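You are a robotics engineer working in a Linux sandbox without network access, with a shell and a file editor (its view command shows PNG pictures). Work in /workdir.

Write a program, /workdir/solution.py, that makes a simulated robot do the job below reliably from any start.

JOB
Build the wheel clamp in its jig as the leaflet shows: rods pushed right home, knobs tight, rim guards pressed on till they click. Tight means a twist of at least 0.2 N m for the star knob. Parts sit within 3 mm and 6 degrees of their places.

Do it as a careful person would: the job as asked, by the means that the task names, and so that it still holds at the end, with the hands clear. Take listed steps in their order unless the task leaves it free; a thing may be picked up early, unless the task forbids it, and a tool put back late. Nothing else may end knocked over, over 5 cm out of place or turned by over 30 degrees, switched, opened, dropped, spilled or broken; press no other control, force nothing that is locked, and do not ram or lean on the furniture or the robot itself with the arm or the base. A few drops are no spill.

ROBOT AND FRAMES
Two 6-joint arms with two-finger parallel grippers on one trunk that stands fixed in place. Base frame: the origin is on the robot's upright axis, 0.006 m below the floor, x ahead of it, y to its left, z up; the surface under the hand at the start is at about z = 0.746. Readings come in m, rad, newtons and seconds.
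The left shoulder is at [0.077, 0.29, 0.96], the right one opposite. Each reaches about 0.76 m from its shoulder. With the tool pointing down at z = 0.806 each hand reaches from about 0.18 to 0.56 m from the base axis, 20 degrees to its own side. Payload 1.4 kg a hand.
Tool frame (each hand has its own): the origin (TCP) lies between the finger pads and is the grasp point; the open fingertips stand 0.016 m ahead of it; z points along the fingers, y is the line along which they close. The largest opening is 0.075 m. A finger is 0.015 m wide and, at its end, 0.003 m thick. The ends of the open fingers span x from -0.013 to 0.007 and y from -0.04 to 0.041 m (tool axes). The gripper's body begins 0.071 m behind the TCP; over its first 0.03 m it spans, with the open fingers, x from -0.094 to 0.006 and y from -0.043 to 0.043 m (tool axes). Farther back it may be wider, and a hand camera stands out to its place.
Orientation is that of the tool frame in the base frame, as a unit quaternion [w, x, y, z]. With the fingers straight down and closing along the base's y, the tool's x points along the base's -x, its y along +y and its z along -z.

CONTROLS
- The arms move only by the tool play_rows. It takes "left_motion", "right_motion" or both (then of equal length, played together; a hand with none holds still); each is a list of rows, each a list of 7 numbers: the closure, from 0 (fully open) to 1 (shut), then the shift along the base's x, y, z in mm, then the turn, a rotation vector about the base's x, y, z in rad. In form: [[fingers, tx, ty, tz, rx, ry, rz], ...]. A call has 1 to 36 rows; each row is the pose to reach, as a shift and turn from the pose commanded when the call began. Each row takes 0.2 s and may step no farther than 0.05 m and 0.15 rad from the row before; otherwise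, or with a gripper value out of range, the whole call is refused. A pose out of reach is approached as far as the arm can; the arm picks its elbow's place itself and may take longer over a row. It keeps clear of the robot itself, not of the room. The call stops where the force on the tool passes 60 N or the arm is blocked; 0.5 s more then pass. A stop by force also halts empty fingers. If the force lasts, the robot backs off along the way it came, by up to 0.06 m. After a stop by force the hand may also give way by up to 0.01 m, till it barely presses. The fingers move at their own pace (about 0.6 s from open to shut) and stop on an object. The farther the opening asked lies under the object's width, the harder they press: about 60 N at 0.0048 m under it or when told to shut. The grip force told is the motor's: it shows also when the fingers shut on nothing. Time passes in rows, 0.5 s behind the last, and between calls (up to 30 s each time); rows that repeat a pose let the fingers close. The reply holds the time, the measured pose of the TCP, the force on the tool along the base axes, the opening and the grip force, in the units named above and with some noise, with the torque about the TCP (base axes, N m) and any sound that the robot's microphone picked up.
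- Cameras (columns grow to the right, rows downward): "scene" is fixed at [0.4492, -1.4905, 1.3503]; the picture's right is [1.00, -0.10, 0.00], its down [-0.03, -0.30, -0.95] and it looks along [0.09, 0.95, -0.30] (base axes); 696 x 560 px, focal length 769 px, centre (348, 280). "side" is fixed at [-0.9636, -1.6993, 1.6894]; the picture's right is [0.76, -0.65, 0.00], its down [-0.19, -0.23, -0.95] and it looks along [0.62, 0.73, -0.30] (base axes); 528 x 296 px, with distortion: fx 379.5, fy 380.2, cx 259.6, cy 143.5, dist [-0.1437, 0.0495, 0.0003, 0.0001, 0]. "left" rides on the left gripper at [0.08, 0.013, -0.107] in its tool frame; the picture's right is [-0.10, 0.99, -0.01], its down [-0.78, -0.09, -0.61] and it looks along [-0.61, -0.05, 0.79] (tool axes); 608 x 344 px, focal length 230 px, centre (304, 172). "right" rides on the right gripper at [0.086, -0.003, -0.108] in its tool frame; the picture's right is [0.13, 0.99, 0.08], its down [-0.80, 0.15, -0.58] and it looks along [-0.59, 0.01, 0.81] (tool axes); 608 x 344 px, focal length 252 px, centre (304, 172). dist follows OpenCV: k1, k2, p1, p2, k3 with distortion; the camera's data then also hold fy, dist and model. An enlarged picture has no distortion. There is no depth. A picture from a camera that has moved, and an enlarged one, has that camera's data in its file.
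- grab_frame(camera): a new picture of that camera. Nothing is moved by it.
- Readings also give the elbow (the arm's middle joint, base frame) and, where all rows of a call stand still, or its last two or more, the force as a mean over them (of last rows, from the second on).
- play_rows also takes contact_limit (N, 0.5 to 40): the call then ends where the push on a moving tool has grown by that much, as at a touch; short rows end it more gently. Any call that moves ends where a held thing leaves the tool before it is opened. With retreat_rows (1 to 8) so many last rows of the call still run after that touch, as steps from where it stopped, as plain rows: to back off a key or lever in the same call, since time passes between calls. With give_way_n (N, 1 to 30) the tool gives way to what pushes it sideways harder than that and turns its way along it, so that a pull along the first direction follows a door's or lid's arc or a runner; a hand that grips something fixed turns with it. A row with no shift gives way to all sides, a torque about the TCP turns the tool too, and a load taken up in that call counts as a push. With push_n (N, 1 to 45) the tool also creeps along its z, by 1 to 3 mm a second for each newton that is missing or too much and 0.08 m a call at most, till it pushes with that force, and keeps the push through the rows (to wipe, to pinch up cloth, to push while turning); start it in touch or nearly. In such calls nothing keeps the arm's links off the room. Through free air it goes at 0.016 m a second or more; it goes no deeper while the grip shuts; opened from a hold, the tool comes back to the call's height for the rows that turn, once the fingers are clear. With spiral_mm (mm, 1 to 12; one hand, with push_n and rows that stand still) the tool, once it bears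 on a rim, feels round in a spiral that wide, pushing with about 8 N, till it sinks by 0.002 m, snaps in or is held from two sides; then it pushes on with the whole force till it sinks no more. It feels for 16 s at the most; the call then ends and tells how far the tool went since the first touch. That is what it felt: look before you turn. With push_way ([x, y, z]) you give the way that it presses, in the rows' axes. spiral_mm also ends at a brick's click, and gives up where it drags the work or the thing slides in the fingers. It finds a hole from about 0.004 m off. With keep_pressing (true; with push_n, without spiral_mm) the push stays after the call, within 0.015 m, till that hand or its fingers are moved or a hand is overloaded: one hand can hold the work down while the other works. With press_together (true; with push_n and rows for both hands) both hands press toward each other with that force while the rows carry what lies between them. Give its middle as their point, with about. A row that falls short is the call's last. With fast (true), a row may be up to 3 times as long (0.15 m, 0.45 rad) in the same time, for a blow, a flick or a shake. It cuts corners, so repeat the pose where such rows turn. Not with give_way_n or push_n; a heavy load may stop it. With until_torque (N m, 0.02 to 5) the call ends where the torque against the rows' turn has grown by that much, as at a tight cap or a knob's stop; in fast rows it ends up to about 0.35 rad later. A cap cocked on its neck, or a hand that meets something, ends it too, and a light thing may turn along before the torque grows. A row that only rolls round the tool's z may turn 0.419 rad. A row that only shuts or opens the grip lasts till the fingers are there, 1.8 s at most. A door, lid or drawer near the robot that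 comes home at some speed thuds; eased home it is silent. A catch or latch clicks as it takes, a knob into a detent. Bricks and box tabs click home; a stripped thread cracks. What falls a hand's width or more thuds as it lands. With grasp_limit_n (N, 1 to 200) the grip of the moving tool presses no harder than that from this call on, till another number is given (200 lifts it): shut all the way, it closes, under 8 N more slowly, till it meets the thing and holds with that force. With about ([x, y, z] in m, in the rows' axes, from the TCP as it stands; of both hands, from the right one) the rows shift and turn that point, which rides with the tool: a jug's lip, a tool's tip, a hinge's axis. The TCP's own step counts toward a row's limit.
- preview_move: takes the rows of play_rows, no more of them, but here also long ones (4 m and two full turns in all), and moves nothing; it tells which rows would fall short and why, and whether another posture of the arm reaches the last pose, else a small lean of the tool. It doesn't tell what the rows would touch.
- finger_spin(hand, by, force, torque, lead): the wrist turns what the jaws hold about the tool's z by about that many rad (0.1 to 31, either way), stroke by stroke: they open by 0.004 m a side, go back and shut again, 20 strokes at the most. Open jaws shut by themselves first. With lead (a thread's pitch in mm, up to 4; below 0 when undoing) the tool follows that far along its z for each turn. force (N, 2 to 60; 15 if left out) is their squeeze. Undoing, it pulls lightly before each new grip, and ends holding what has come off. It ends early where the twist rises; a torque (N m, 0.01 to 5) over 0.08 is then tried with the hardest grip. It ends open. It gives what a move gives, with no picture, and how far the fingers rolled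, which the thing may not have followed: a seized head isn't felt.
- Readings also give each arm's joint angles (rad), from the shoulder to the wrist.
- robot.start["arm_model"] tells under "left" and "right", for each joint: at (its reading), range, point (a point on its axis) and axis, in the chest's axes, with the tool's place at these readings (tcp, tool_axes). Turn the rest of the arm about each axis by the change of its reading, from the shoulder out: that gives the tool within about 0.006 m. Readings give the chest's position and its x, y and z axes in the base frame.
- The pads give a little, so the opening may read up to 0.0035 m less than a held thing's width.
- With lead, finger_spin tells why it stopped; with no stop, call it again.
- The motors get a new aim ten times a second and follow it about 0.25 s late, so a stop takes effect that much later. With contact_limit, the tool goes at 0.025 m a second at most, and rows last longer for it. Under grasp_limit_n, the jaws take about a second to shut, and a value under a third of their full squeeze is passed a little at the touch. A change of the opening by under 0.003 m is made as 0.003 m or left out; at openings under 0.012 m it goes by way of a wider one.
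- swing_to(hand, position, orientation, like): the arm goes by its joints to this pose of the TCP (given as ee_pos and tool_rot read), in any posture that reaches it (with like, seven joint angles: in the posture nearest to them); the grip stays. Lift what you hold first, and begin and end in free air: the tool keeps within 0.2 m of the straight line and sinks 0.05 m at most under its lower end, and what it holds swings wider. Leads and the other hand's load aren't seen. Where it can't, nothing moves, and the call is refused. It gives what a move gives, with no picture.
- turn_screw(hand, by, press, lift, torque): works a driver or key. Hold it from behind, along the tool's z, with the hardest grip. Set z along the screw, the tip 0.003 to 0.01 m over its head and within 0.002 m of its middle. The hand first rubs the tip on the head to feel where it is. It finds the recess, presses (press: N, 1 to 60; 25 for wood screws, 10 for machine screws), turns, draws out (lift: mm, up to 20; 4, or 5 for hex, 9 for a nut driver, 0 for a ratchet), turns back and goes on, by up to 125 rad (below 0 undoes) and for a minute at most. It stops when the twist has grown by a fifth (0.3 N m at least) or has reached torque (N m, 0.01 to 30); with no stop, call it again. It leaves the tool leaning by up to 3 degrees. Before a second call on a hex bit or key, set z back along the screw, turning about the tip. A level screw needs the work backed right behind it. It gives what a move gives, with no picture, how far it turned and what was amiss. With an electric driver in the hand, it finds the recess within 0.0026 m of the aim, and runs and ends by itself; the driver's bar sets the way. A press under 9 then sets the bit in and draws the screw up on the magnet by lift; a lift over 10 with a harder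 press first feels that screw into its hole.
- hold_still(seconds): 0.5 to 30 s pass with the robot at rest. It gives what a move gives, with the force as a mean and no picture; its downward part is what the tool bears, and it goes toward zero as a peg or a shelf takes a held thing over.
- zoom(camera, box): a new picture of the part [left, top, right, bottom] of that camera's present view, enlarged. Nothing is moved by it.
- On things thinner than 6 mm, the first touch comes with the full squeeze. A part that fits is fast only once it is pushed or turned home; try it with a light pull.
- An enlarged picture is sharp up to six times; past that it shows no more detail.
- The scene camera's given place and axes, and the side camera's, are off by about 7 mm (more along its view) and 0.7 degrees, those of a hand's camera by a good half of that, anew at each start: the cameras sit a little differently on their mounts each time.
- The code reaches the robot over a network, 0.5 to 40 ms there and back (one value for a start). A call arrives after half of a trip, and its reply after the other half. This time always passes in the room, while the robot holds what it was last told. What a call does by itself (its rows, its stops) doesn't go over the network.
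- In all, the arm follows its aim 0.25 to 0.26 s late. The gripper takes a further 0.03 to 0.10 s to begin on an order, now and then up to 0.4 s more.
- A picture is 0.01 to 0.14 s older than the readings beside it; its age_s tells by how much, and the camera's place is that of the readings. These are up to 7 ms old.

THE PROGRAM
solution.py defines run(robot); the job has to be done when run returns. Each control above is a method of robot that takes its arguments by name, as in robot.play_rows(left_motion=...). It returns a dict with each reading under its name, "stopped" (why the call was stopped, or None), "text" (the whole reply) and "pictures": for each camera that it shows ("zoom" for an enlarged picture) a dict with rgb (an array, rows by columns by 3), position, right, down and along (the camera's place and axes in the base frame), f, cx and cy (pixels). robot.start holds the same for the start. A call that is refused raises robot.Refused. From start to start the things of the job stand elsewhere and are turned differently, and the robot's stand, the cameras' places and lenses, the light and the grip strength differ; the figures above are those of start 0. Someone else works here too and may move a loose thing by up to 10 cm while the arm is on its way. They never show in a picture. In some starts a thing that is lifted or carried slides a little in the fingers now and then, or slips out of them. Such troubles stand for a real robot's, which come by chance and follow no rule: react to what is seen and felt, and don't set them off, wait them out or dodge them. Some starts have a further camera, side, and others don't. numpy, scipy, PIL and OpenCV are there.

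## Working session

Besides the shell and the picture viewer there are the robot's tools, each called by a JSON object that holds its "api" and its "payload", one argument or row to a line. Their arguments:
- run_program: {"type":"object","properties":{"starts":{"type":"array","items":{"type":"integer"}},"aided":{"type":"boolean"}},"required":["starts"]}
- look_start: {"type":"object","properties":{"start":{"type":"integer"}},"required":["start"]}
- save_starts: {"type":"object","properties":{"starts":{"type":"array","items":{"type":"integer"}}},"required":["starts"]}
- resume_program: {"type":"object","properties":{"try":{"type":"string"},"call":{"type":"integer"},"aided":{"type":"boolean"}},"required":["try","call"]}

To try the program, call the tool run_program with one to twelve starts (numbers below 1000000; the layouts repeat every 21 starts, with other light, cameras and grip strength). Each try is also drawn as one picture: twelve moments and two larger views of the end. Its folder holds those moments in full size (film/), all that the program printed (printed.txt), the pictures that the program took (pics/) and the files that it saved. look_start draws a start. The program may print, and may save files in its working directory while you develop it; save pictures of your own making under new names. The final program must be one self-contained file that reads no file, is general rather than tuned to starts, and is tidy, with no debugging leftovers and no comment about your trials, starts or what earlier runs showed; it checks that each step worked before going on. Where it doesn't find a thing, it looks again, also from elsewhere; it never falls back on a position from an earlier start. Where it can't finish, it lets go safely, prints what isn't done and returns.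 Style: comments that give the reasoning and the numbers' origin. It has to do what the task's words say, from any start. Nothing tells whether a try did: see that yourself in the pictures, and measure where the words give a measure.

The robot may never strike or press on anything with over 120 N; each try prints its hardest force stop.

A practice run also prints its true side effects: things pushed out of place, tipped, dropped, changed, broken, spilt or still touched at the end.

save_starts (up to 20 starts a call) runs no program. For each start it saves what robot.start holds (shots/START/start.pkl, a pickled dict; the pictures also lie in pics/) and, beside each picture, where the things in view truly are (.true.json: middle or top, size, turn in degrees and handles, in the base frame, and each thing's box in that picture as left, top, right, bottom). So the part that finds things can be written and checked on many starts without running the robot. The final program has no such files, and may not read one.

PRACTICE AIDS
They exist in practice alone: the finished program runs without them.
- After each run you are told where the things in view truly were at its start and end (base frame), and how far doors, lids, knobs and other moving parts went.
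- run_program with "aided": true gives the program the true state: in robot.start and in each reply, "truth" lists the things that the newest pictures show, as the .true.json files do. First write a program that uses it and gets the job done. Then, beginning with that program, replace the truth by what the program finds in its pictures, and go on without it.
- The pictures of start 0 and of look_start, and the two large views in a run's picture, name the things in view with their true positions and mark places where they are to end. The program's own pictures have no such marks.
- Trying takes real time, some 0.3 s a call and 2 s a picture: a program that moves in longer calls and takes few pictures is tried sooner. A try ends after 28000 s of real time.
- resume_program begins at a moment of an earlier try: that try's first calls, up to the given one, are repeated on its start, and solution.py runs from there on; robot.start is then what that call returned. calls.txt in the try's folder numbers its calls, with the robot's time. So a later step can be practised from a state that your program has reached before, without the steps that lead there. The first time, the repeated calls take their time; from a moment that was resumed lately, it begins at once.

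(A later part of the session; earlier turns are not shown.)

```bash
cd /workdir && cat src/10_geom.py src/20_shapes.py src/25_kinds.py
```

```text
import contextlib
import copy
import itertools
import math
import re
from operator import itemgetter

import cv2
import numpy as np
from scipy.linalg import block_diag
from scipy.optimize import least_squares
from scipy.spatial import ConvexHull
from scipy.spatial.transform import Rotation

# ---------------------------------------------------------------------------------------------
# Geometry. Lengths are in mm and angles in rad throughout; poses are 4 x 4 matrices.
# ---------------------------------------------------------------------------------------------

DEG = math.pi / 180
EX, EY, EZ = np.eye(3)
rating = itemgetter(0)  # of a (rating, what is rated) pair


def norm(v):
    return float(np.linalg.norm(v))


def unit(v):
    v = np.asarray(v, float)
    return v / np.maximum(np.linalg.norm(v, axis=-1, keepdims=True), 1e-12)


def rot(vector):
    return cv2.Rodrigues(np.array(vector, float))[0]


def rotvec(matrix):
    return Rotation.from_matrix(matrix).as_rotvec()


def pose(rotation=None, position=(0, 0, 0)):
    T = np.eye(4)
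    if rotation is not None:
        T[:3, :3] = rotation
    T[:3, 3] = position
    return T


def inv(T):
    return pose(T[:3, :3].T, -T[:3, :3].T @ T[:3, 3])


def apply(T, points):
    return np.asarray(points, float) @ T[:3, :3].T + T[:3, 3]


def shifted(T, shift):
    return pose(None, shift) @ T


def turned(T, vector, about=None):
    """T turned by a rotation vector about a point (its own origin by default)."""
    about = T[:3, 3] if about is None else about
    R = rot(vector)
    return pose(R @ T[:3, :3], about + R @ (T[:3, 3] - about))


def nudged(T, twist):
    return pose(rot(twist[3:]) @ T[:3, :3], T[:3, 3] + twist[:3])


def twist_to(A, B):
    """The shift and turn for which nudged(A, twist) is B."""
    return np.concatenate([B[:3, 3] - A[:3, 3], rotvec(B[:3, :3] @ A[:3, :3].T)])


def lever(arm):
    """The matrix that turns a twist about a point into the same twist about point + arm."""
    matrix = np.eye(6)
    matrix[:3, 3:] = np.cross(np.eye(3), arm).T
    return matrix


def spin(axis, angles):
    """Poses turned about the x, y or z axis (0, 1, 2), one for each angle."""
    angles = np.asarray(angles, float)
    T = np.tile(np.eye(4), angles.shape + (1, 1))
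    i, j = (axis + 1) % 3, (axis + 2) % 3
    T[..., i, i] = T[..., j, j] = np.cos(angles)
    T[..., j, i], T[..., i, j] = np.sin(angles), -np.sin(angles)
    return T


def at(x=0.0, y=0.0, z=0.0):
    return pose(None, (x, y, z))


def angle(a, b):
    return math.atan2(norm(np.cross(a, b)), float(np.dot(a, b)))


def arc(a, b):
    """The shortest rotation vector that turns direction a into direction b."""
    axis = np.cross(a, b)
    if norm(axis) < 1e-9:
        axis = np.cross(a, EX if abs(a[0]) < 0.9 else EY)
    return unit(axis) * angle(a, b)


def heading(v):
    return math.atan2(v[1], v[0])


def nearest_rotation(matrix):
    u, _, vt = np.linalg.svd(matrix)
    return u @ vt


def circle(radius, z=0.0, n=36):
    a = np.arange(n) * 2 * math.pi / n
    return np.stack([radius * np.cos(a), radius * np.sin(a), np.full(n, float(z))], 1)


def rectangle(half_x, half_y, z=0.0):
    return np.array([[half_x, -half_y, z], [half_x, half_y, z],
                     [-half_x, half_y, z], [-half_x, -half_y, z]], float)


class Hull:
    """A convex solid, as its corners and its face planes (normal . x + offset <= 0 inside)."""

    def __init__(self, points, planes=None):
        self.points = np.asarray(points, float).reshape(-1, 3)
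        if planes is None:
            planes = np.unique(ConvexHull(self.points).equations.round(4), axis=0)
        self.planes = planes
        self.centre = self.points.mean(0)
        self.radius = math.sqrt(((self.points - self.centre) ** 2).sum(1).max())

    def moved(self, T, grow=0.0):
        normals = self.planes[:, :3] @ T[:3, :3].T
        offsets = self.planes[:, 3] - normals @ T[:3, 3] - grow
        hull = Hull(apply(T, self.points), np.column_stack([normals, offsets]))
        hull.radius += 2 * max(grow, 0)
        return hull


def hidden(eye, points, hulls):
    """Which points lie behind one of the hulls; a point on a hull's own surface is not hidden."""
    rays = points - eye
    lengths = np.linalg.norm(rays, axis=1)
    out = np.zeros(len(points), bool)
    if not hulls or not len(points):
        return out
    centres = np.array([h.centre for h in hulls]) - eye
    radii = np.array([h.radius for h in hulls])[:, None]
    along = centres @ (rays / lengths[:, None]).T
    near = ((centres ** 2).sum(1)[:, None] - along ** 2 < radii ** 2) & (along - radii < lengths)
    for k in np.flatnonzero(near.any(1)):
        chosen = np.flatnonzero(near[k] & ~out)
        planes = hulls[k].planes
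        slope = rays[chosen] @ planes[:, :3].T + 1e-12
        t = -(planes[:, :3] @ eye + planes[:, 3] + 0.1) / slope
        enter = np.where(slope < 0, t, 0).max(1, initial=0)
        leave = np.where(slope > 0, t, 1).min(1, initial=1)
        out[chosen] = enter < leave
    return out


class Shape:
    """A rigid thing: the edges that a camera can see of it, and convex solids that fill it."""

    def __init__(self):
        self.pieces = []
        self.hulls = []

    def add_edges(self, a, b, face_a, face_b, outline_only=False):
        flag = np.full((len(a), 1), float(outline_only))
        self.pieces.append(np.hstack([a, b, np.broadcast_to(face_a, a.shape),
                                      np.broadcast_to(face_b, a.shape), flag]))

    def mark(self, ring, normal):
        """A closed line drawn on a face: a hole's rim or the border of a painted patch."""
        self.add_edges(ring, np.roll(ring, -1, 0), normal, normal)

    def loft(self, rings, round_=False, soft=(), solid=True):
        """A body through a stack of counter-clockwise rings. The sides of a round body, and the
        rings listed in soft, show only where they form the outline."""
        rings = np.asarray(rings, float)
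        ahead = np.roll(rings, -1, 1)
        sides = unit(np.cross(ahead[1:] - rings[:-1], rings[1:] - ahead[:-1]))
        up = unit(np.cross(rings[0] - rings[0].mean(0), ahead[0] - rings[0].mean(0)).sum(0))
        faces = [-up, *sides, up]
        for j, ring in enumerate(rings):
            self.add_edges(ring, ahead[j], faces[j], faces[j + 1], j in soft)
        for j, side in enumerate(sides):
            if (rings[j + 1] - rings[j]).mean(0) @ up > 0.3:
                self.add_edges(rings[j], rings[j + 1], np.roll(side, 1, 0), side, round_)
                if solid:
                    self.hulls.append(Hull(rings[j:j + 2]))

    def block(self, half_x, half_y, bottom, top, x=0.0, y=0.0):
        self.loft([rectangle(half_x, half_y, z) + [x, y, 0] for z in (bottom, top)])

    def lathe(self, profile, T=np.eye(4), n=36, soft=()):
        self.loft([apply(T, circle(r, z, n)) for r, z in profile], round_=n > 8, soft=soft)

    def finish(self, scale=1.0):
        """Scale the shape and cut its edges into pieces short enough to be culled one by one."""
        edges = np.vstack(self.pieces)
        count = np.ceil(np.linalg.norm(edges[:, 3:6] - edges[:, :3], axis=1) / 5).astype(int)
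        self.index = np.repeat(np.arange(len(edges)), count)
        self.part = np.concatenate([np.arange(c) for c in count])[:, None]
        self.count = count[self.index][:, None]
        edges = edges[self.index]
        self.step = (edges[:, 3:6] - edges[:, :3]) / self.count * scale
        self.start = edges[:, :3] * scale + self.part * self.step
        self.face_a, self.face_b = edges[:, 6:9], edges[:, 9:12]
        self.outline_only = edges[:, 12] > 0
        self.hulls = [Hull(h.points * scale, h.planes * [1, 1, 1, scale]) for h in self.hulls]
        self.corners = np.vstack([h.points for h in self.hulls] or [self.start])
        self.bounds = np.array([self.corners.min(0), self.corners.max(0)])
        self.boxes = np.array([(h.points.min(0), h.points.max(0)) for h in self.hulls])
        return self


# ---------------------------------------------------------------------------------------------
# The things of the job. Their dimensions are measured from enlarged pictures of the kit. Kits
# differ in size by some percent as a whole; that factor is found when the jig is measured.
# ---------------------------------------------------------------------------------------------

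# Jig frame: on the table under the blue pocket, x along the pockets, y towards the black one.
POCKET_Y = {'end bracket': 121.96, 'head carriage': 0.0, 'sliding bracket': -121.76}
HALF_WIDTH = {'end bracket': 16.65, 'head carriage': 25.1, 'sliding bracket': 16.65}
PLATE_TOP, POCKET_FLOOR, POCKET_TOP = 7.72, 31.74, 37.98
# Bracket frame: the middle of its underside, with the jig's axes when it is seated.
BRACKET_TOP, BORE_X, BORE_Z, EAR_HOLE_X, STUD_TOP = 29.0, 37.3, 15.2, 73.1, 42.5
# Round parts have z along their axis, from the end that goes on first; a rod from its middle.
ROD_RADIUS, ROD_HALF = 6.4, 158.0
CLAW_PIN, CLAW_SHOULDER, CLAW_LENGTH = 17.8, 49.8, 61.0
GUARD_RADIUS, GUARD_LENGTH = 8.83, 21.37
KNOB_HEIGHT = 28.4


def jig_shape():
    shape = Shape()
    # The plate's edges are rounded, so it only hides things and is not fitted.
    shape.hulls.append(Hull([rectangle(66, 157.6, z) for z in (0, PLATE_TOP - 0.3)]))
    for name, y in POCKET_Y.items():
        half, centre = HALF_WIDTH[name] + 0.52, y * EY
        shape.hulls.append(Hull([rectangle(52.94, half, z) + centre for z in (0, POCKET_FLOOR)]))
        shape.mark(rectangle(46.58, half - 0.35, POCKET_FLOOR + 0.43) + centre, EZ)
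        walls = ((54.2, half - 0.13, PLATE_TOP), (half, 52.94, POCKET_FLOOR)) * 2
        for k, (inner, length, foot) in enumerate(walls):
            section = ((inner, foot), (inner + 6.26, PLATE_TOP), (inner + 6.26, POCKET_TOP),
                       (inner + 1.98, POCKET_TOP), (inner, POCKET_TOP - 2.77))
            shape.loft([apply(at(y=y) @ spin(2, k * 90 * DEG), [(x, end, z) for x, z in section])
                        for end in (length, -length)])
    for x, y in itertools.product((-55.87, 55.87), (-63.81, 61.05)):
        shape.lathe([(5.43, PLATE_TOP), (5.43, 10.47), (5.08, 10.82)], at(x, y), n=6)
    return shape


def holder_shape():
    shape = Shape()
    shape.block(44.7, 104.5, 1.2, 7.4)
    shape.block(14.7, 93, 7.4, 27.8, x=20.6)
    for y in np.arange(-1.5, 2) * 52.3:
        shape.mark(circle(5.2, 27.8) + [20.6, y, 0], EZ)
    for screw in rectangle(38.5, 98.3, 0):
        shape.hulls.append(Hull([circle(3, z, 6) + screw for z in (7.4, 9.6)]))
    return shape


def rack_shape():
    shape = Shape()
    shape.block(6.9, 94.4, 0, 3.8)
    for y in (-101.6, 101.6):
        shape.block(36.8, 7.2, 0, 12.7, y=y)
        for x in (-32.2, -13.9, 13.9, 32.2):
            shape.block(1.6, 7.2, 12.7, 17.9, x, y)
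    return shape


def leaflet_shape():
    """An A3 sheet in the plane x = 0, with some of its stand behind it."""
    shape = Shape()
    sheet = np.array([(0, -211, 0), (0, 211, 0), (0, 211, 300), (0, -211, 300)], float)
    shape.mark(sheet, -EX)
    shape.hulls.append(Hull([sheet, sheet + 20 * EX]))
    return shape


def bracket_shape(name):
    shape, half = Shape(), HALF_WIDTH[name]
    shape.block(53.55, half, 0, BRACKET_TOP)
    for side in (-1, 1):
        bore = at(side * BORE_X, 0, BORE_Z) @ spin(0, -90 * DEG)
        shape.mark(apply(bore, circle(7.0, -half)), -EY)
        if name == 'end bracket':
            shape.lathe([(8.36, half), (8.36, half + 2.66)], bore)
        else:
            shape.mark(apply(bore, circle(7.0, half)), EY)
        if name == 'head carriage':
            shape.lathe([(5.7, BRACKET_TOP), (5.7, 36.5), (5.2, 37)], at(side * 42.05))
        else:
            ear = [(53.55, -15.7), (82.3, -12.05), (88.6, -5.6)]
            ear += [(x, -y) for x, y in ear[::-1]]
            shape.loft([[(side * x, side * y, z) for x, y in ear] for z in (9.4, BRACKET_TOP)])
            shape.mark(circle(4.95, BRACKET_TOP) + side * EAR_HOLE_X * EX, EZ)
    if name != 'end bracket':
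        shape.lathe([(3.1, BRACKET_TOP), (3.1, STUD_TOP - 0.5), (2.6, STUD_TOP)], n=24)
    return shape


def rod_shape():
    shape = Shape()
    shape.lathe([(4.3, -ROD_HALF), (ROD_RADIUS, 3.5 - ROD_HALF),
                 (ROD_RADIUS, ROD_HALF - 3.5), (4.3, ROD_HALF)])
    return shape


def claw_shape():
    shape = Shape()
    shape.lathe([(3.8, 0), (4.55, 1), (4.55, CLAW_PIN), (9.95, CLAW_PIN), (9.95, 22.1),
                 (9.55, 22.5), (7.81, 22.5), (7.81, 49.4), (7.4, CLAW_SHOULDER),
                 (4.69, CLAW_SHOULDER), (4.69, 59.4), (3.85, CLAW_LENGTH)])
    return shape


def guard_shape():
    shape = Shape()
    shape.lathe([(8.43, 0), (GUARD_RADIUS, 0.4), (GUARD_RADIUS, 13.84), (6.57, 15.73),
                 (6.57, 17.57), (8.36, 19.37), (7.45, GUARD_LENGTH)], soft=(1,))
    shape.mark(circle(5.3), -EZ)
    return shape


def knob_shape():
    shape = Shape()
    shape.lathe([(8.26, 0.4), (8.26, 15.25)])
    star = 16.72 + 1.85 * np.cos(6 * np.arange(72) * 5 * DEG)
    levels = ((1, 15.25), (1, 25.5), (0.856, KNOB_HEIGHT))
    shape.loft([circle(k * star, z, 72) for k, z in levels], round_=True, soft=(1,), solid=False)
    shape.hulls.append(Hull([circle(k * 14.5, z, 12) for k, z in levels]))
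    for lobes in spin(2, np.arange(3) * 60 * DEG):
        shape.hulls.append(Hull([apply(lobes, rectangle(17, 2.8, z)) for z in (15.25, 25.5)]))
    return shape


def finger_edges(gap):
    """The edges of the hand's own fingers that its camera sees, in the tool frame."""
    shape = Shape()
    wires = ([(7.0, 2.91, 15), (7.19, 7.61, -11.93), (7.45, 22.16, -47.3), (7.49, 23.65, -52)],
             [(-3.55, 0.03, 15.5), (-17.37, 0.08, 0), (-40, 1.67, -24.98)],
             [(5.5, 0.24, 16), (-2.55, 0.24, 16)], [(7, 0.3, 15.35), (7, 2.6, 15.35)])
    for wire, side in itertools.product(wires, (-1, 1)):
        points = (np.array(wire) + gap / 2 * EY) * [1, side, 1]
        shape.add_edges(points[:-1], points[1:], EX, EX)
    return shape.finish()


# A finger is a wedge. At each z of the tool: the x of its thin far edge, and its thickness at
# the straight edge (x = 7) that faces the camera.
FINGER_Z, FINGER_FAR, FINGER_THICK = (-66, -16, 0, 16), (-109, -40, -20, -3.5), (30, 9.3, 5.6, 2.9)


def finger_hulls(gap):
    """Solids round the fingers and the palm: what the camera cannot see past."""
    sections = np.array([[(7.3, 0, z), (7.3, thick, z), (far, 0, z), (far, 3, z)]
                         for z, far, thick in zip(FINGER_Z, FINGER_FAR, FINGER_THICK)])
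    hulls = [Hull((sections[k:k + 2] + gap / 2 * EY) * [1, side, 1])
             for k in range(3) for side in (-1, 1)]
    return hulls + [Hull([rectangle(54, 64, z) - 41 * EX for z in (-90, -66)])]


def hand_balls(gap, mount):
    """Balls (x, y, z, radius) that cover the fingers, the gripper's body and its camera."""
    balls = []
    for z in (15, 11, 6, 0, -7, -15, -25, -37, -50):
        radius = 1 + 0.08 * (15 - z)
        far, thick = np.interp(z, FINGER_Z, FINGER_FAR), np.interp(z, FINGER_Z, FINGER_THICK)
        inner, outer = gap / 2 + radius, gap / 2 + thick - radius / 2
        spots = [(6.5, inner), *np.linspace((6.5, outer), (far + 0.5, inner + 1), 3 + (z < 5))]
        balls += [(x, side * y, z, radius) for x, y in spots for side in (-1, 1)]
    for y in np.linspace(-1, 1, 5) * max(40, gap / 2 + 16):
        balls += [(x, y, z, 13) for x, z in ((-86, -64), (-55, -70), (-25, -70), (4, -64), (6, -90))]
    # The camera is a cube of 24 mm behind its lens, on a thin bracket from the wrist.
    balls += [(*p, 6) for p in apply(mount, list(itertools.product((-8, 8), (-8, 8), (-4, -22))))]
    balls += [(*p, 10) for p in np.linspace(apply(mount, (0, 22, -20)), (5, 0, -122), 4)]
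    balls += [(-44, 0, -115, 38), (-44, 0, -170, 50)]
    return np.array(balls)


PAD = np.array([1.0, 0, 10])  # where the fingers hold a part, in the tool frame


def facing(towards, tilt):
    """Tool poses whose fingers close level and lean by `tilt` from straight down to a heading."""
    return spin(2, towards) @ spin(1, math.pi - np.asarray(tilt))


def grips(frame, reach, tilts):
    """Tool poses that take a part from above at the origin of `frame`, closing along its y, with
    the lowest corner of the fingers `reach` mm below that point."""
    corners = np.array([[7, 0, 16], [-3.5, 0, 16]])
    poses = []
    for G in facing(0, np.array(tilts) * DEG):
        down = -G[2, :3]
        pad = PAD + down * (((corners - PAD) @ down).max() - reach)
        poses.append(frame @ G @ at(*-pad))
    return poses


class Grips:
    """Ways to hold a thing, from groups of (cost, width between the fingers, tool poses in its frame)."""

    def __init__(self, groups, scale=1.0):
        self.poses = np.array([G for _, _, poses in groups for G in poses]).reshape(-1, 4, 4)
        self.poses[:, :3, 3] *= scale
        self.costs = np.array([cost for cost, _, poses in groups for _ in poses])
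        self.widths = np.array([width * scale for _, width, poses in groups for _ in poses])


class Kind:
    """What all things of one name share.
    twins: the turns that leave such a thing looking the same.
    rests: the poses in which it can lie on the plane z = 0, first the one in which it is built in.
    grips: ways to hold it squarely. rough: makeshift ones, to fetch it from a far or tight spot.
    drags: holds that only serve to slide it along the table."""

    def __init__(self, name, shape, scale, twins=np.eye(4)[None], rests=(np.eye(4),), grips=(), rough=(), drags=()):
        self.name, self.shape, self.twins = name, shape.finish(scale), twins
        self.round = len(twins) >= 36
        self.middle = self.shape.bounds.mean(0)
        self.rests = np.array(rests)
        self.part = bool(grips)
        self.grips, self.rough, self.drags = (Grips(groups, scale) for groups in (grips, rough, drags))
        if self.part:
            self.rests[:, 2, 3] = -(self.rests[:, 2, :3] @ self.shape.corners.T).min(1)

    def balls(self, T=np.eye(4)):
        """Points all through the box round the thing, as balls without a radius."""
        grid = itertools.product(*(np.linspace(a, b, 2 + max(int((b - a) / 14), 1)) for a, b in self.shape.bounds.T))
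        return np.pad(apply(T, list(grid)), ((0, 0), (0, 1)))

    def period(self, rest):
        """Just short of the turn about the upright after which it looks the same, lying so."""
        return next(turn - 1e-6 for turn in np.array([10, 60, 180, 360]) * DEG
                    if np.abs(self.twins - inv(rest) @ spin(2, turn) @ rest).max((1, 2)).min() < 1e-6)


def turns(count):
    return spin(2, np.arange(count) * 2 * math.pi / count)


def round_grips(rest, z, reach, tilts, headings=(0, 180), back=0):
    """Grips on a round part that lies as `rest`, at z along its axis or `back` mm short of it."""
    return [G for turn in headings
            for G in grips(at(z=z) @ inv(rest) @ spin(2, turn * DEG) @ at(-back), reach, tilts)]


TILTS = range(-30, 56, 5)  # past -30 degrees the gripper's body would meet the table, past 55 the camera
UPRIGHT, LYING, UPSIDE_DOWN = spin(1, np.array([0, -90, 180]) * DEG)


def bracket_kind(name, scale):
    width, ways = 2 * HALF_WIDTH[name], turns(2 if name == 'end bracket' else 1)
    square = [(0, width, grips(way @ at(z=21), 11, TILTS[2:])) for way in ways]
    square += [(1, width, grips(way @ at(-20, 0, 23), 9, TILTS[-4:])) for way in ways]
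    # Fingers that shut askew turn the bracket till it lies square between them.
    rough = [(abs(skew) / 4 + abs(x) / 8, width + abs(skew) / 4,
              grips(way @ at(x, 0, 22) @ spin(2, skew * DEG), 10, (20, 40, 48, 55)))
             for way in ways for x in (20, 0, -20, -34) for skew in range(-30, 31, 10)]
    # Leaning across it, they hold it between its near side and its far upper edge.
    rough += [(abs(lean) / 3 + abs(x) / 8, width + 0.4 * abs(lean), grips(way @ at(x, 0, 22) @ spin(0, lean * DEG), 7, (0, 15, 30)))
              for way in ways for x in (20, 0, -20) for lean in (-26, -19, -12, 12, 19, 26)]
    by_stud = [] if name == 'end bracket' else [(0, 6.2, round_grips(UPRIGHT, 38, 6, (40, 50, 58), range(0, 360, 20)))]
    return Kind(name, bracket_shape(name), scale, turns(3 - len(ways)), [UPRIGHT], square, rough, by_stud)


def rod_kind(scale):
    width, twins = 2 * ROD_RADIUS, np.vstack([turns(36), spin(0, math.pi) @ turns(36)])
    square = [(0, width, round_grips(LYING, 25, 4.6, TILTS[4:15:2]))]
    rough = [(z / 15 + 4.6 - reach, width, round_grips(LYING @ spin(2, lean * DEG), z, reach, TILTS[2::2]))
             for z in (0, 25, 50) for reach, lean in ((4.6, 0), (2.5, 0), (2.5, 5))]
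    # Close to the stand the hand leans so far that one open finger is on the table early.
    rough += [(12 - 6 * reach, width, round_grips(LYING @ spin(2, lean * DEG), 0, reach, TILTS[2:12:2]))
              for reach in (1.2, 0) for lean in (0, 5)]
    # Beside a plate, only the rod's upper third stands free.
    drags = [(z / 100 + 5 - reach, width, round_grips(LYING, z, reach, TILTS[2::2]))
             for z in range(0, 151, 15) for reach in (4.6, 1, -2)]
    return Kind('guide rod', rod_shape(), scale, twins, [LYING], square, rough, drags)


def knob_kind(scale):
    # Fallen over, it lies on two lobes and its hub, on two lobes alone, or on its head.
    fallen = spin(1, -np.array([63, 90, 180]) * DEG) @ spin(2, 30 * DEG)
    headings = (0, -15, 15, 30)
    square = [(abs(turn) / 60, 37, round_grips(UPRIGHT, 21, 7, TILTS[::2], [turn])
               + round_grips(UPRIGHT, 22, 5, (50, 53, 56), [turn], 4)) for turn in headings]
    square += [(4, 37, round_grips(rest, 20.5, 7, TILTS[1::2])) for rest in fallen[1:]]
    # With the hand on its side the camera is off the table, so it can lean and reach 50 mm farther,
    # and take the nearest lobe from above and below.
    drags = [(abs(turn) / 30 + (66 - tilt) / 2, 19, [spin(2, turn * DEG) @ at(-14, 0, 23) @ facing(0, tilt * DEG)
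                                                    @ spin(2, roll * DEG) @ at(-1, 0, -8) for roll in (-90, 90)])
             for turn in headings for tilt in (58, 60, 62, 64)]
    return Kind('star knob', knob_shape(), scale, turns(6), [UPRIGHT, *fallen], square, drags=drags)


def claw_kind(scale):
    fallen = spin(1, -94.5 * DEG)  # on its collar and its shoulder
    square = [(0, 15.6, round_grips(UPRIGHT, 36, 10, TILTS, [0]) + round_grips(UPRIGHT, 45, 7, (55, 58, 61, 64), [0])),
              (4, 15.6, round_grips(fallen, 36, 6.5, TILTS[1::2]))]
    rough = [(abs(skew) / 8, 15.6 + abs(skew) / 4, round_grips(fallen, 36, 5, TILTS[2::4], (skew, skew + 180)))
             for skew in range(-30, 31, 15)]
    return Kind('clamp claw', claw_shape(), scale, turns(36), [UPRIGHT, fallen], square, rough)


def guard_kind(scale):
    width, middle = 2 * GUARD_RADIUS, GUARD_LENGTH / 2
    square = [(0, width, round_grips(UPRIGHT, 9, 7, TILTS, [0])), (0, width, round_grips(LYING, 8, 6, TILTS)),
              (1, width, round_grips(UPSIDE_DOWN, 7, 7, TILTS, [0])),
              (1, GUARD_LENGTH, round_grips(LYING, middle, 6.5, TILTS, (-90, 90)))]
    # Beside the holder's rib, which is as tall as a guard, only its top or its near side is free.
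    rough = [(back + cost, width, round_grips(rest, z, 4, TILTS[::2], [0], back)) for back in (0, 3)
             for rest, z, cost in ((UPRIGHT, 16, 0), (UPRIGHT, 20, 6), (UPSIDE_DOWN, 4, 0), (UPSIDE_DOWN, 1, 4))]
    rough += [(2 + back ** 2, width * abs(math.cos(skew * DEG)) + 18 * abs(math.sin(skew * DEG)),
               round_grips(LYING, middle, 4 - back // 3, TILTS[::2], (skew, skew + 180), back))
              for skew in range(0, 180, 15) for back in (0, 3, 6)]
    return Kind('rim guard', guard_shape(), scale, turns(36), [UPRIGHT, LYING, UPSIDE_DOWN], square, rough)


STAND_Z, STAND_HALF = 830, np.array([160, 430, 20])  # the slab that the arms stand on: its middle and half size


def make_kinds(scale):
    stand = Shape()
    stand.block(*STAND_HALF[:2], STAND_Z - STAND_HALF[2], STAND_Z + STAND_HALF[2])
    kinds = [Kind('jig', jig_shape(), scale), Kind('holder', holder_shape(), scale),
             Kind('rack', rack_shape(), scale, turns(2)), Kind('stand', stand, 1.0),
             Kind('leaflet', leaflet_shape(), 1.0, rests=[spin(1, 29 * DEG)]),
             *(bracket_kind(name, scale) for name in POCKET_Y),
             rod_kind(scale), knob_kind(scale), claw_kind(scale), guard_kind(scale)]
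    return {kind.name: kind for kind in kinds}


class Thing:
    def __init__(self, kind, T, seat=None):
        self.kind, self.T = kind, T
        self.name, self.shape = kind.name, kind.shape
        self.seat = seat  # where it belongs, once it has been built in
        self.origin = None  # where it was last taken from
        self.lost = False
        self.waiting = False  # for another part to be laid aside

    @property
    def loose(self):
        return self.kind.part and self.seat is None

    @property
    def movable(self):
        return self.loose and not self.waiting

    @property
    def middle(self):
        return apply(self.T, self.kind.middle)

    @property
    def corners(self):
        return apply(self.T, self.shape.corners)

    @property
    def box(self):
        half = np.abs(self.T[:3, :3]) @ np.ptp(self.shape.bounds, axis=0) / 2
        return self.middle - half, self.middle + half

    @property
    def marks(self):
        """A few points spread over the thing."""
        return self.corners[np.linspace(0, len(self.shape.corners) - 1, 12).astype(int)]

    def distance(self, points, far):
        """How far points are from the thing, exact up to `far` mm."""
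        def outside(p, boxes):
            low, high = boxes.transpose(1, 2, 0)[..., None]
            beyond = np.maximum(low - p[:, None], p[:, None] - high)
            return (np.sqrt((np.maximum(beyond, 0) ** 2).sum(0)) + np.minimum(beyond.max(0), 0)).min(0)

        local = self.T[:3, :3].T @ (points - self.T[:3, 3]).T
        out = outside(local, self.shape.bounds[None])
        near = np.flatnonzero(out < far)
        out[near] = outside(local[:, near].copy(), self.shape.boxes)
        return out
```

```bash
cd /workdir && cat src/40_arm.py src/60_calibrate.py
```

```text
# ---------------------------------------------------------------------------------------------
# The arms. Link lengths and joint ranges are those of robot.start["arm_model"], put into a
# closed form: a turn about the upright, three pitch joints, a sideways joint and a roll.
# ---------------------------------------------------------------------------------------------

ARM_BASE = {'left': (60, 300, 960), 'right': (60, -300, 960)}
SHOULDER, UPPER_ARM, FOREARM, WRIST_LINK, ELBOW_BEND = 20, 264, 252.2, 73.8, 0.2398
TOOL = at(44, 0, 166.6)  # the tool frame, seen from the middle of the wrist
# The elbow is kept a little short of straight, where it could flip over.
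JOINT_LOW = np.array([-1.9, -1.536, ELBOW_BEND + 0.15, -1.536, -1.536, -2.059])
JOINT_HIGH = np.array([1.9, 2.059, 3.054, 1.536, 1.536, 2.059])
WIDEST_GAP = 75
BLOCKED = 25  # N: more than friction alone ever shows
MOST_LAG = 0.31  # rad: a joint that stays 0.37 behind its aim counts as blocked
STIFFNESS = np.array([335, 335, 335, 12, 12, 12])  # N m per rad of lag, by the force readings

# How an arm differs from its readings: joint offsets, sag of each joint per N m of its load, a
# twist of its whole working space and a twist of the camera on its bracket. These are the usual
# values and their spreads; the actual ones are measured at each start.
OFFSETS, SAG, SPACE_TWIST, CAMERA_TWIST = (slice(6 * k, 6 * k + 6) for k in range(4))
USUAL_ERRORS = np.r_[np.zeros(6), np.array([0, 0.03, 0.025, 0.35, 0.4, 0]) * DEG, np.zeros(12)]
ERROR_SPREAD = np.r_[np.array([0.7, 0.7, 0.7, 4, 4, 4, 0.01, 0.02, 0.02, 0.2, 0.4, 0.01]) * DEG,
                     15, 15, 15, np.full(3, 0.6 * DEG), 5, 5, 5, np.full(3, 0.4 * DEG)]
SPACE_MIDDLE = np.array([400, 0, -100])
# The twist of the space moves no joint by more than this, so it fades as the elbow straightens.
MOST_TWIST = 0.14


class Trouble(Exception):
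    """A step did not work out."""


class Lost(Trouble):
    """A part has to be looked for anew."""

    def __init__(self, thing, why):
        super().__init__(f'a {thing.name} {why}')
        thing.lost = True


def links(q):
    """The frames of the six joints and of the tool, seen from the arm's base."""
    q = np.moveaxis(np.asarray(q, float), -1, 0)
    steps = (spin(2, q[0]), at(x=SHOULDER) @ spin(1, q[1]),
             at(z=UPPER_ARM) @ spin(1, q[2] - ELBOW_BEND), at(z=FOREARM) @ spin(1, q[3] + ELBOW_BEND),
             at(z=WRIST_LINK) @ spin(0, q[4]), spin(2, q[5]), TOOL)
    return list(itertools.accumulate(steps, np.matmul))


def joints_for(T):
    """Joint angles for tool poses seen from the arm's base; too far gives a straight elbow."""
    wrist = T @ inv(TOOL)
    turn = np.arctan2(wrist[..., 1, 3], wrist[..., 0, 3])
    M = spin(2, -turn) @ wrist
    pitch = np.arctan2(M[..., 0, 2], M[..., 2, 2]) % (2 * math.pi)
    out = M[..., 0, 3] - SHOULDER - WRIST_LINK * np.sin(pitch)
    up = M[..., 2, 3] - WRIST_LINK * np.cos(pitch)
    bend = np.arccos(np.clip((out ** 2 + up ** 2 - UPPER_ARM ** 2 - FOREARM ** 2)
                             / (2 * UPPER_ARM * FOREARM), -1, 1))
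    lift = np.arctan2(out, up) - np.arctan2(FOREARM * np.sin(bend), UPPER_ARM + FOREARM * np.cos(bend))
    return np.stack([turn, lift, bend + ELBOW_BEND, pitch - lift - bend - ELBOW_BEND,
                     -np.arcsin(np.clip(M[..., 1, 2], -1, 1)),
                     np.arctan2(M[..., 1, 0], M[..., 1, 1])], -1)


def in_range(q, margin):
    """Joint angles, brought `margin` inside their limits. An elbow that has to bend for this does
    so in place, so that the hand comes back a little and does not sink."""
    q = q + np.maximum(JOINT_LOW[2] + margin - q[..., 2:3], 0) * [0, -0.5, 1, -0.5, 0, 0]
    return np.clip(q, JOINT_LOW + margin, JOINT_HIGH - margin)


def joint_twists(frames):
    """The tool's twist for a unit turn of each joint, one joint to a row."""
    points = np.stack([frame[..., :3, 3] for frame in frames], -2)
    axes = np.stack([frame[..., :3, k] for frame, k in zip(frames, (2, 1, 1, 1, 0, 2))], -2)
    return np.concatenate([np.cross(axes, points[..., 6:, :] - points[..., :6, :]), axes], -1)


def joint_errors(q, errors, most_twist=MOST_TWIST):
    """By how much the joints truly stand off their readings q."""
    frames = links(q)
    points, jacobian = np.stack([frame[..., :3, 3] for frame in frames], -2), joint_twists(frames)
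    # Rough weights (kN) of the links behind each joint, taken at their middles.
    weights = 9.8e-3 * np.array([[0], [1.4], [1.0], [0.5], [0.4], [0.7]])
    middles = (points[..., :6, :] + points[..., 1:, :]) / 2
    middles[..., 4:, :] = points[..., 4:6, :] + frames[6][..., None, :3, 2] * [[20], [80]]
    behind = np.triu(np.ones((6, 6)))
    moments = behind @ (weights * middles) - behind @ weights * points[..., :6, :]
    loads = (np.cross(moments, -EZ) * jacobian[..., 3:]).sum(-1)
    twist = errors[SPACE_TWIST] + np.zeros_like(loads)
    twist[..., :3] += np.cross(twist[..., 3:], points[..., 6, :] - SPACE_MIDDLE)
    twisted = np.linalg.solve(jacobian.swapaxes(-1, -2) + 1e-6 * np.eye(6), twist[..., None])[..., 0]
    twisted /= np.maximum(np.abs(twisted).max(-1, keepdims=True) / most_twist, 1)
    return errors[OFFSETS] + errors[SAG] * loads + twisted


def camera_pose(picture):
    axes = np.array([picture['right'], picture['down'], picture['along']]).T
    return pose(nearest_rotation(axes), 1000 * np.array(picture['position']))


def eased(count):
    """Fractions of a way for about `count` rows at full pace, with a soft start and end."""
    if count <= 1:
        return np.ones(1)
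    paces = np.r_[0.35, 0.7, np.ones(math.ceil(max(count - 2, 0))), 0.65, 0.3]
    return np.cumsum(paces) / paces.sum()


class Arm:
    """One arm with its gripper and camera. `reading` and `aim` (the commanded pose) are in the
    robot's own terms; all other poses are true ones, with the arm's errors taken out."""

    def __init__(self, robot, side):
        self.robot, self.side = robot, side
        self.base = at(*ARM_BASE[side])
        self.errors = USUAL_ERRORS.copy()
        self.clicked = False
        self.palette = None  # how its camera shows the mat
        self.load, self.hold = None, None  # the thing in the fingers, and its pose in the tool frame
        self.take(robot.start)
        self.aim, self.opening = self.reading, self.gap
        self.wide = robot.start['pictures'][side]
        self.told_mount = inv(self.reading) @ camera_pose(self.wide)

    def take(self, reply):
        w, x, y, z = reply[self.side + '_tool_rot']
        self.reading = pose(Rotation.from_quat([x, y, z, w]).as_matrix(),
                            1000 * np.array(reply[self.side + '_ee_pos']))
        self.gap = 1000 * reply[self.side + '_finger_gap']
        self.force = np.array(reply[self.side + '_force'], float)
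        self.torque = np.array(reply[self.side + '_ft_torque'], float)
        self.stopped = reply.get('stopped')
        self.short_rows = re.findall(r'\d+', ''.join(re.findall(r'out of reach[^:]*: row ([\d, ]+)', reply.get('text', ''))))
        self.clicked |= any(word in reply.get('text', '') for word in ('click', 'snap'))
        if self.load:
            self.load.T = self.tool @ self.hold

    @property
    def mount(self):
        return inv(nudged(np.eye(4), self.errors[CAMERA_TWIST])) @ self.told_mount

    def posture(self, reading):
        return joints_for(inv(self.base) @ reading)

    @property
    def q(self):
        return self.posture(self.reading)

    @property
    def lag(self):
        return norm((self.aim - self.reading)[:3, 3])

    @property
    def tool(self):
        return self.true_pose(self.reading)

    def true_pose(self, reading, most_twist=MOST_TWIST):
        q = joints_for(inv(self.base) @ reading)
        return self.base @ links(q + joint_errors(q, self.errors, most_twist))[6]

    def joints(self, T, rounds=3):
        """The joint readings at which the tool truly stands at T, and how far (rad) the nearest
        joint then is from its limit: below zero, T is out of reach."""
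        true = joints_for(inv(self.base) @ T)
        q = true - self.errors[OFFSETS]
        for _ in range(rounds):
            q = true - joint_errors(q, self.errors)
        slack = np.minimum(q - JOINT_LOW, JOINT_HIGH - q).min(-1)
        return q, np.min([slack, 3 * (true[..., 2] - ELBOW_BEND - 0.05), self.own_room(q) / 100], 0)

    def own_room(self, q):
        """How much nearer the robot would let the hand come to its own stand and upper arm. It goes
        by the readings and by rough shapes; these match what preview_move tells to some 8 mm."""
        def from_link(points, a, b):
            along = np.clip(((points - a) * (b - a)).sum(-1) / ((b - a) ** 2).sum(-1), 0, 1)
            return np.linalg.norm(points - a - along[..., None] * (b - a), axis=-1)

        balls = np.array([(*self.told_mount[:3, 3] - 17 * EZ, 17), (-46, 0, -181, 33)]
                         + [(x, side * y, z, radius) for side in (-1, 1)
                            for x, y, z, radius in ((0, 38, 4, 12), (-10, 43, -57, 27), (-67, 15, -65, 51))])
        _, shoulder, elbow, *_, tool = (frame[..., None, :3, :] for frame in links(q))
        points = (tool[..., :3] @ balls[:, :3, None])[..., 0] + tool[..., 3]
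        beyond = np.abs(points + self.base[:3, 3] - STAND_Z * EZ) - STAND_HALF - 10 * EZ
        gaps = np.min([np.linalg.norm(np.maximum(beyond, 0), axis=-1), from_link(points, -130 * EZ, shoulder[..., 3]) - 45,
                       from_link(points, shoulder[..., 3], elbow[..., 3]) - 40], 0)
        return (gaps - balls[:, 3]).min(-1) - 8

    def skeleton(self, q):
        """Points from the elbow to the fingers; no part of the arm is over 65 mm from them."""
        frames = [self.base @ frame for frame in links(q)]
        elbow, bend, wrist = (frame[..., :3, 3] for frame in frames[2:5])
        hand = [frames[6][..., :3, :] @ (x, 0, z, 1) for x, z in ((-50, -90), (70, -115), (-20, -35))]
        return np.stack([*np.linspace(elbow, bend, 5), wrist, *hand], -2)

    def hulls(self):
        """Solids round the whole hand, which the other camera cannot see past."""
        wrist = Hull([circle(50, z, 8) - 44 * EX for z in (-220, -90)])
        camera = Hull(apply(self.mount, [rectangle(16, 16, z) for z in (-28, 2)]))
        return [hull.moved(self.tool, 2) for hull in finger_hulls(self.gap) + [wrist, camera]]

    def play(self, path, trail=math.inf, **options):
        """Play one row for each set of joint readings, in calls so short that no turn in them nears
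        180 degrees. After a stop, or a last row that falls short, the robot counts from where it is."""
        closure = float(np.clip(1 - self.opening / WIDEST_GAP, 0, 1))
        aims = self.base @ links(in_range(path, -0.02))[6]
        for first in range(0, len(aims), 30):
            part = aims[first:first + 30]
            rows = [[closure, *twist_to(self.aim, aim).tolist()] for aim in part]
            self.take(self.robot.play_rows(**{self.side + '_motion': rows}, **options))
            self.aim = part[-1]
            lag, short = self.lag, str(len(rows)) in self.short_rows
            if self.stopped or short or lag > trail:
                self.aim = self.reading
                if self.stopped or lag > 12:
                    raise Trouble(f'the {self.side} arm did not get there ({self.stopped or "it fell short"})')

    def follow(self, path, pace=1.0):
        """Move through closely spaced joint readings, at `pace` times 28 mm or 0.1 rad a row."""
        aims = self.base @ links(path)[6]
        steps = [twist_to(a, b) for a, b in zip(aims, aims[1:])]
        rows = np.cumsum([0] + [max(norm(s[:3]) / 28, norm(s[3:]) / 0.1, joint / 0.1, 1e-6) / pace
                                for s, joint in zip(steps, np.abs(np.diff(path, axis=0)).max(1))])
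        path = np.column_stack([np.interp(eased(rows[-1]) * rows[-1], rows, q) for q in path.T])
        self.play(path, trail=25)

    def shift(self, twist, pace=12.0, about=None):
        """Move the aim by a shift (3 numbers) or a twist (6), at `pace` mm a row."""
        twist = np.r_[twist, np.zeros(6 - len(twist))]
        count = max(norm(twist[:3]), 150 * norm(twist[3:])) / pace
        pivot = self.aim[:3, 3] + (0 if about is None else about - self.tool[:3, 3])
        self.play(self.posture([shifted(turned(self.aim, t * twist[3:], pivot), t * twist[:3]) for t in eased(count)]))

    def reading_for(self, T):
        """Only the joints' limits count here: how near it may come to itself is the robot's affair."""
        q, slack = self.joints(T)
        if slack < min(-0.04, self.own_room(q) / 100):
            raise Trouble(f"out of the {self.side} arm's reach")
        return self.base @ links(q)[6]

    def settle(self, T, within=1.0, rise=1.5, tries=3, point=(0, 0, 0), square=1.2 * DEG):
        """Correct the aim till the tool is at T, and with it a point that rides on it: `within` mm
        sideways and `rise` mm in height. Each move errs anew by some 0.5 mm, so later ones count less."""
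        wanted = self.reading_for(T) @ at(*point)
        for attempt in range(tries):
            miss = twist_to(self.reading @ at(*point), wanted)
            if norm(miss[3:]) < square:
                if norm(miss[:2]) < within and abs(miss[2]) < rise:
                    return
                miss[3:] /= 3
            self.shift(miss * (0.95 if attempt == 0 or norm(miss[:3]) > 3 else 0.65), 6, apply(self.tool, point))
            if norm(self.force) > BLOCKED:
                raise Trouble(f'the {self.side} hand has met something')

    def push(self, T, force, torque=(0, 0, 0), rows=4):
        """Aim so that the pads, if the tool is held at T, press with this force and torque. Just
        aiming deeper would not do: the wrist is so soft that it only pushes along the fingers.
        What goes beyond the lag that an arm may keep is added for a moment only."""
        q, force = self.joints(T)[0], np.divide(force, 1000)
        twists = joint_twists(links(q))
        lag = twists @ np.r_[force, torque + np.cross(T[:3, :3] @ PAD, force)] / STIFFNESS
        first, kept = self.posture(self.aim), lag / max(np.abs(lag).max() / MOST_LAG, 1)
        rows = max(rows, math.ceil(np.abs(q + kept - first).sum() / 0.1))
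        self.play(np.linspace(first, q + kept, rows + 1)[1:])
        jab = (lag - kept) @ twists
        rows = math.ceil(max(norm(jab[:3]) / 135, norm(jab[3:]) / 0.4))
        try:
            if rows:
                self.play(q + lag + np.outer(np.abs(np.linspace(-1, 1, 2 * rows + 1))[1:], kept - lag), fast=True)
        except Trouble:
            if 'blocked' not in str(self.stopped):
                raise

    def set_gap(self, gap, squeeze=200):
        """Open or shut the fingers; they press with at most `squeeze` N."""
        self.opening = min(gap, WIDEST_GAP)
        self.play(self.posture([self.aim]), grasp_limit_n=squeeze)

    def view(self, picture=None, tool=None):
        """The view that a picture gives, or without one the view to expect from a tool pose."""
        lens = picture or self.wide
        if picture:
            self.reading = camera_pose(picture) @ inv(self.told_mount)
        blockers = [hull.moved(inv(self.mount), 1.2) for hull in finger_hulls(self.gap)]
        view = View(np.asarray(lens['rgb']), lens['f'], lens['cx'], lens['cy'],
                    (self.tool if tool is None else tool) @ self.mount, blockers)
        view.arm, view.reading = self, self.reading
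        return view

    def look(self, points=None, margin=8.0):
        """Take a picture, enlarged so that it just holds the points with `margin` mm round them."""
        if points is None:
            return self.view(self.robot.grab_frame(camera=self.side)['pictures'][self.side])
        wide = self.view()
        pixels = np.clip(wide.project(points) + 0.5, 0, wide.size)
        border = margin * wide.f / max(apply(inv(wide.T), points)[:, 2].mean(), 50)
        low, high = pixels.min(0) - border, pixels.max(0) + border
        size = wide.size * np.clip(((high - low) / wide.size).max(), 1 / 6, 1)
        corner = np.clip((low + high - size) / 2, 0, wide.size - size)
        reply = self.robot.zoom(camera=self.side, box=[*corner.tolist(), *(corner + size).tolist()])
        return self.view(reply['pictures']['zoom'])


# ---------------------------------------------------------------------------------------------
# Calibration. The hands truly stand up to 8 degrees and some cm from their readings, far more
# than the fits of this kit allow. Each hand looks at its own fingers and at the bolted jig from
# several postures; that gives the arms' errors, the jig's place, the table and the kit's size.
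# ---------------------------------------------------------------------------------------------

CALIBRATION_VIEWS = 8
JIG_SCORE = 0.4  # a true fit finds 0.5 to 0.75 of the jig's edges


def blobs(view, hue, width, least=12):
    """The middles of the strongly coloured patches of a hue (degrees), largest first."""
    h, s, v = cv2.split(cv2.cvtColor(cv2.blur(view.rgb, (3, 3)), cv2.COLOR_RGB2HSV))
    mask = (np.abs((2.0 * h - hue + 180) % 360 - 180) < width) & (s > 100) & (v > 40)
    _, _, stats, middles = cv2.connectedComponentsWithStats(mask.astype(np.uint8))
    areas = stats[1:, cv2.CC_STAT_AREA]
    return [middles[1 + k] for k in np.argsort(-areas) if areas[k] >= least]


def fit_jig(shape, T, view):
    """Fit the jig from a rough pose. Its many parallel edges offer false fits, so several
    distances and headings are tried."""
    sight = unit(T[:3, 3] - view.eye)
    starts = [found for depth in (-24, -12, 0, 12, 24) for turn in (-3, 0, 3) for found in
              slide(shape, nudged(T, np.r_[depth * sight, turn * DEG * EZ]), view, 40, 2)]
    best = Fit(T)
    for _, start in sorted(starts, key=lambda found: -found[0])[:4]:
        for _ in range(2):
            fit = refine(shape, start, [view], spread(15, 3 * DEG), level=2, most=800, give=1e-6)
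            start = fit.T
        miss = twist_to(T, fit.T)
        if fit.count > 150 and norm(miss[:3]) < 70 and norm(miss[3:]) < 14 * DEG and fit.score > best.score:
            best = fit
    return best


def spot_jig(bench, view):
    """The best fit of the jig to any orange and blue patches that lie a pocket's pitch apart."""
    fits = [Fit(None)]
    for pixels in itertools.product(blobs(view, 20, 16)[:8], blobs(view, 222, 22)[:8]):
        orange, blue = view.at_height(pixels, bench.table + POCKET_FLOOR)
        ratio = -POCKET_Y['sliding bracket'] * bench.scale / max(norm(blue - orange), 1)
        if 0.75 < ratio < 1.3 and norm(blue - view.eye) < 650:
            middle = view.eye + ratio * (blue - view.eye) - POCKET_FLOOR * EZ
            T = at(*middle) @ spin(2, heading(blue - orange) - 90 * DEG)
            fits.append(fit_jig(bench.kinds['jig'].shape, T, view))
    return max(fits, key=lambda fit: fit.score)


def fit_fingers(arm, views):
    """Where the open fingers lie in the tool frame that the camera's told place implies."""
    shape = finger_edges(arm.gap)
    views = [View(v.rgb, v.f, *(v.centre + 0.5), arm.told_mount) for v in views]
    starts = [found for depth in range(-15, 16, 3) for found in
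              slide(shape, at(*unit(views[0].eye) * depth), views[0], 14, 1)]
    fits = [refine(shape, T, views, spread(4, 0.4 * DEG), believed=np.eye(4), give=1e-6)
            for _, T in sorted(starts, key=lambda found: -found[0])[:3]]
    return max(fits, key=lambda fit: fit.score)


def whitener(covariance):
    return np.linalg.inv(np.linalg.cholesky(covariance))


class Calibration:
    """Least squares over all sightings of the jig and of the fingers."""

    def __init__(self, bench):
        self.bench = bench
        self.sightings = {arm: {} for arm in bench.arms}
        self.fingers = {}
        self.jig = None  # x, y, z, heading, size

    def add(self, view, fit):
        seen = inv(view.T) @ fit.T
        axes = np.kron(np.eye(2), view.T[:3, :3])
        # The arm model itself is good to about 0.5 mm and 0.1 degrees at the camera.
        model = lever(seen[:3, 3]) @ np.linalg.inv(spread(0.5, 0.1 * DEG)) @ lever(seen[:3, 3]).T
        picture = np.linalg.inv(axes.T @ fit.info @ axes) + np.linalg.inv(spread(0.2, 0.1 * DEG))
        seen[:3, 3] /= self.bench.scale
        self.sightings[view.arm][view] = view.reading, seen, whitener(model + picture), fit.score
        if self.jig is None:
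            self.jig = np.r_[fit.T[:3, 3], heading(fit.T[:3, 0]), self.bench.scale]

    def residuals(self, x, most_twist):
        self.jig = x[:5]
        jig = at(*x[:3]) @ spin(2, x[3])
        out = [[(x[4] - 1.03) / 0.05]]
        for arm, deviations in zip(self.bench.arms, x[5:].reshape(2, -1)):
            arm.errors = USUAL_ERRORS + ERROR_SPREAD * deviations
            out.append(deviations)
            if arm in self.fingers:
                fit = self.fingers[arm]
                weight = np.linalg.cholesky(fit.info + spread(100, 1)).T / 2
                out.append(weight @ (arm.errors[CAMERA_TWIST] - twist_to(np.eye(4), fit.T)))
            if self.sightings[arm]:
                readings, seen, weights, _ = map(np.array, zip(*self.sightings[arm].values()))
                tools = arm.true_pose(readings, most_twist)
                expected = np.linalg.inv(tools @ arm.mount) @ jig
                miss = np.hstack([expected[:, :3, 3] - x[4] * seen[:, :3, 3],
                                  rotvec(expected[:, :3, :3] @ seen[:, :3, :3].transpose(0, 2, 1))])
                out.append(np.einsum('nij,nj->ni', weights, miss).ravel())
                out.append((tools - readings)[:, :3, 3].mean(0) / 8)
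        return np.concatenate(out)

    def solve(self, most_twist=MOST_TWIST):
        bench = self.bench
        x = np.concatenate([self.jig] + [(arm.errors - USUAL_ERRORS) / ERROR_SPREAD for arm in bench.arms])
        steps = np.r_[10, 10, 10, 0.03, 0.03, np.ones(len(x) - 5)]
        self.residuals(least_squares(self.residuals, x, x_scale=steps, loss='soft_l1', f_scale=2.5,
                                     max_nfev=15, args=[most_twist]).x, most_twist)
        bench.table, bench.scale = self.jig[2], self.jig[4]
        bench.kinds = make_kinds(bench.scale)
        bench.jig = Thing(bench.kinds['jig'], at(*self.jig[:3]) @ spin(2, self.jig[3]))
        # Till the leaflet has been seen, the hands take it to stand close behind the jig.
        bench.things = [bench.jig, Thing(bench.kinds['leaflet'], bench.jig.T @ at(x=170)),
                        Thing(bench.kinds['stand'], np.eye(4))]

    def revise(self, arm):
        """Fit the earlier pictures again, now that their cameras' places are better known."""
        for view, (reading, _, _, score) in list(self.sightings[arm].items()):
            view.T = arm.true_pose(reading) @ arm.mount
            fit = refine(self.bench.jig.shape, self.bench.jig.T, [view], spread(15, 3 * DEG), most=800,
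                         give=1e-6)
            if fit.score > score:
                self.add(view, fit)
            view.cache.clear()
        # A large twist is easily taken for joint offsets; a lower limit on it first tells them apart.
        for share in (0.5, 0.75, 1):
            self.solve(share * MOST_TWIST)


def first_sight(bench, arm):
    """Look over the middle of the bench, from one place after another, till the jig shows."""
    spots = [(520, 60), (450, -60), (450, 200), (620, 0), (520, -200), (520, 320)]
    for x, y in ([bench.jig.T[:2, 3]] if bench.jig else []) + spots:
        tools, q = bench.viewpoints(arm, np.array([x, y, bench.table]), (340, 380), (30, 40, 50))
        if len(tools):
            bench.travel(arm, tools[np.argmin(np.abs(q[:, 4:]).sum(1) + 4 * np.abs(tools[:, 0, 1]))])
            view = arm.look()
            fit = spot_jig(bench, view)
            if fit.score > JIG_SCORE:
                return view, fit
    raise Trouble('the jig was not found')


def calibrate(bench):
    calibration = Calibration(bench)
    for arm in bench.arms:
        arm.opening = WIDEST_GAP
        bench.park(arm)
    for arm in bench.arms:
        tips = finger_edges(arm.gap).start
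        finger_views = [arm.look(apply(arm.tool, tips), 12)]
        calibration.add(*first_sight(bench, arm))
        finger_views.append(arm.look(apply(arm.tool, tips), 12))
        calibration.fingers[arm] = fit_fingers(arm, finger_views)
        calibration.solve()
        tools, q = bench.viewpoints(arm, bench.jig.middle, (230, 290, 350), range(15, 66, 10),
                                    range(-60, 61, 30))
        # Postures as unlike as can be tell the joints' errors apart.
        chosen = [int(np.argmin(np.abs(q[:, 4:]).sum(1)))]
        while len(chosen) < 2 * CALIBRATION_VIEWS:
            unlike = np.linalg.norm((q[:, None] - q[chosen]) * [2, 1, 1, 1, 1, 0.5], axis=2)
            chosen.append(int(np.argmax(unlike.min(1))))
        chosen[:CALIBRATION_VIEWS] = sorted(chosen[:CALIBRATION_VIEWS], key=lambda k: q[k, 5])
        for k in chosen:
            if len(calibration.sightings[arm]) > CALIBRATION_VIEWS or arm.joints(tools[k])[1] < 0:
                continue
            bench.travel(arm, tools[k])
            view = arm.look(bench.jig.corners, 10)
            fit = fit_jig(bench.jig.shape, bench.jig.T, view)
            if fit.score > JIG_SCORE:
                calibration.add(view, fit)
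                calibration.solve()
        calibration.revise(arm)
        bench.park(arm)
        if len(calibration.sightings[arm]) < 5:
            raise Trouble(f'the {arm.side} camera could not measure the jig')
    return calibration
```

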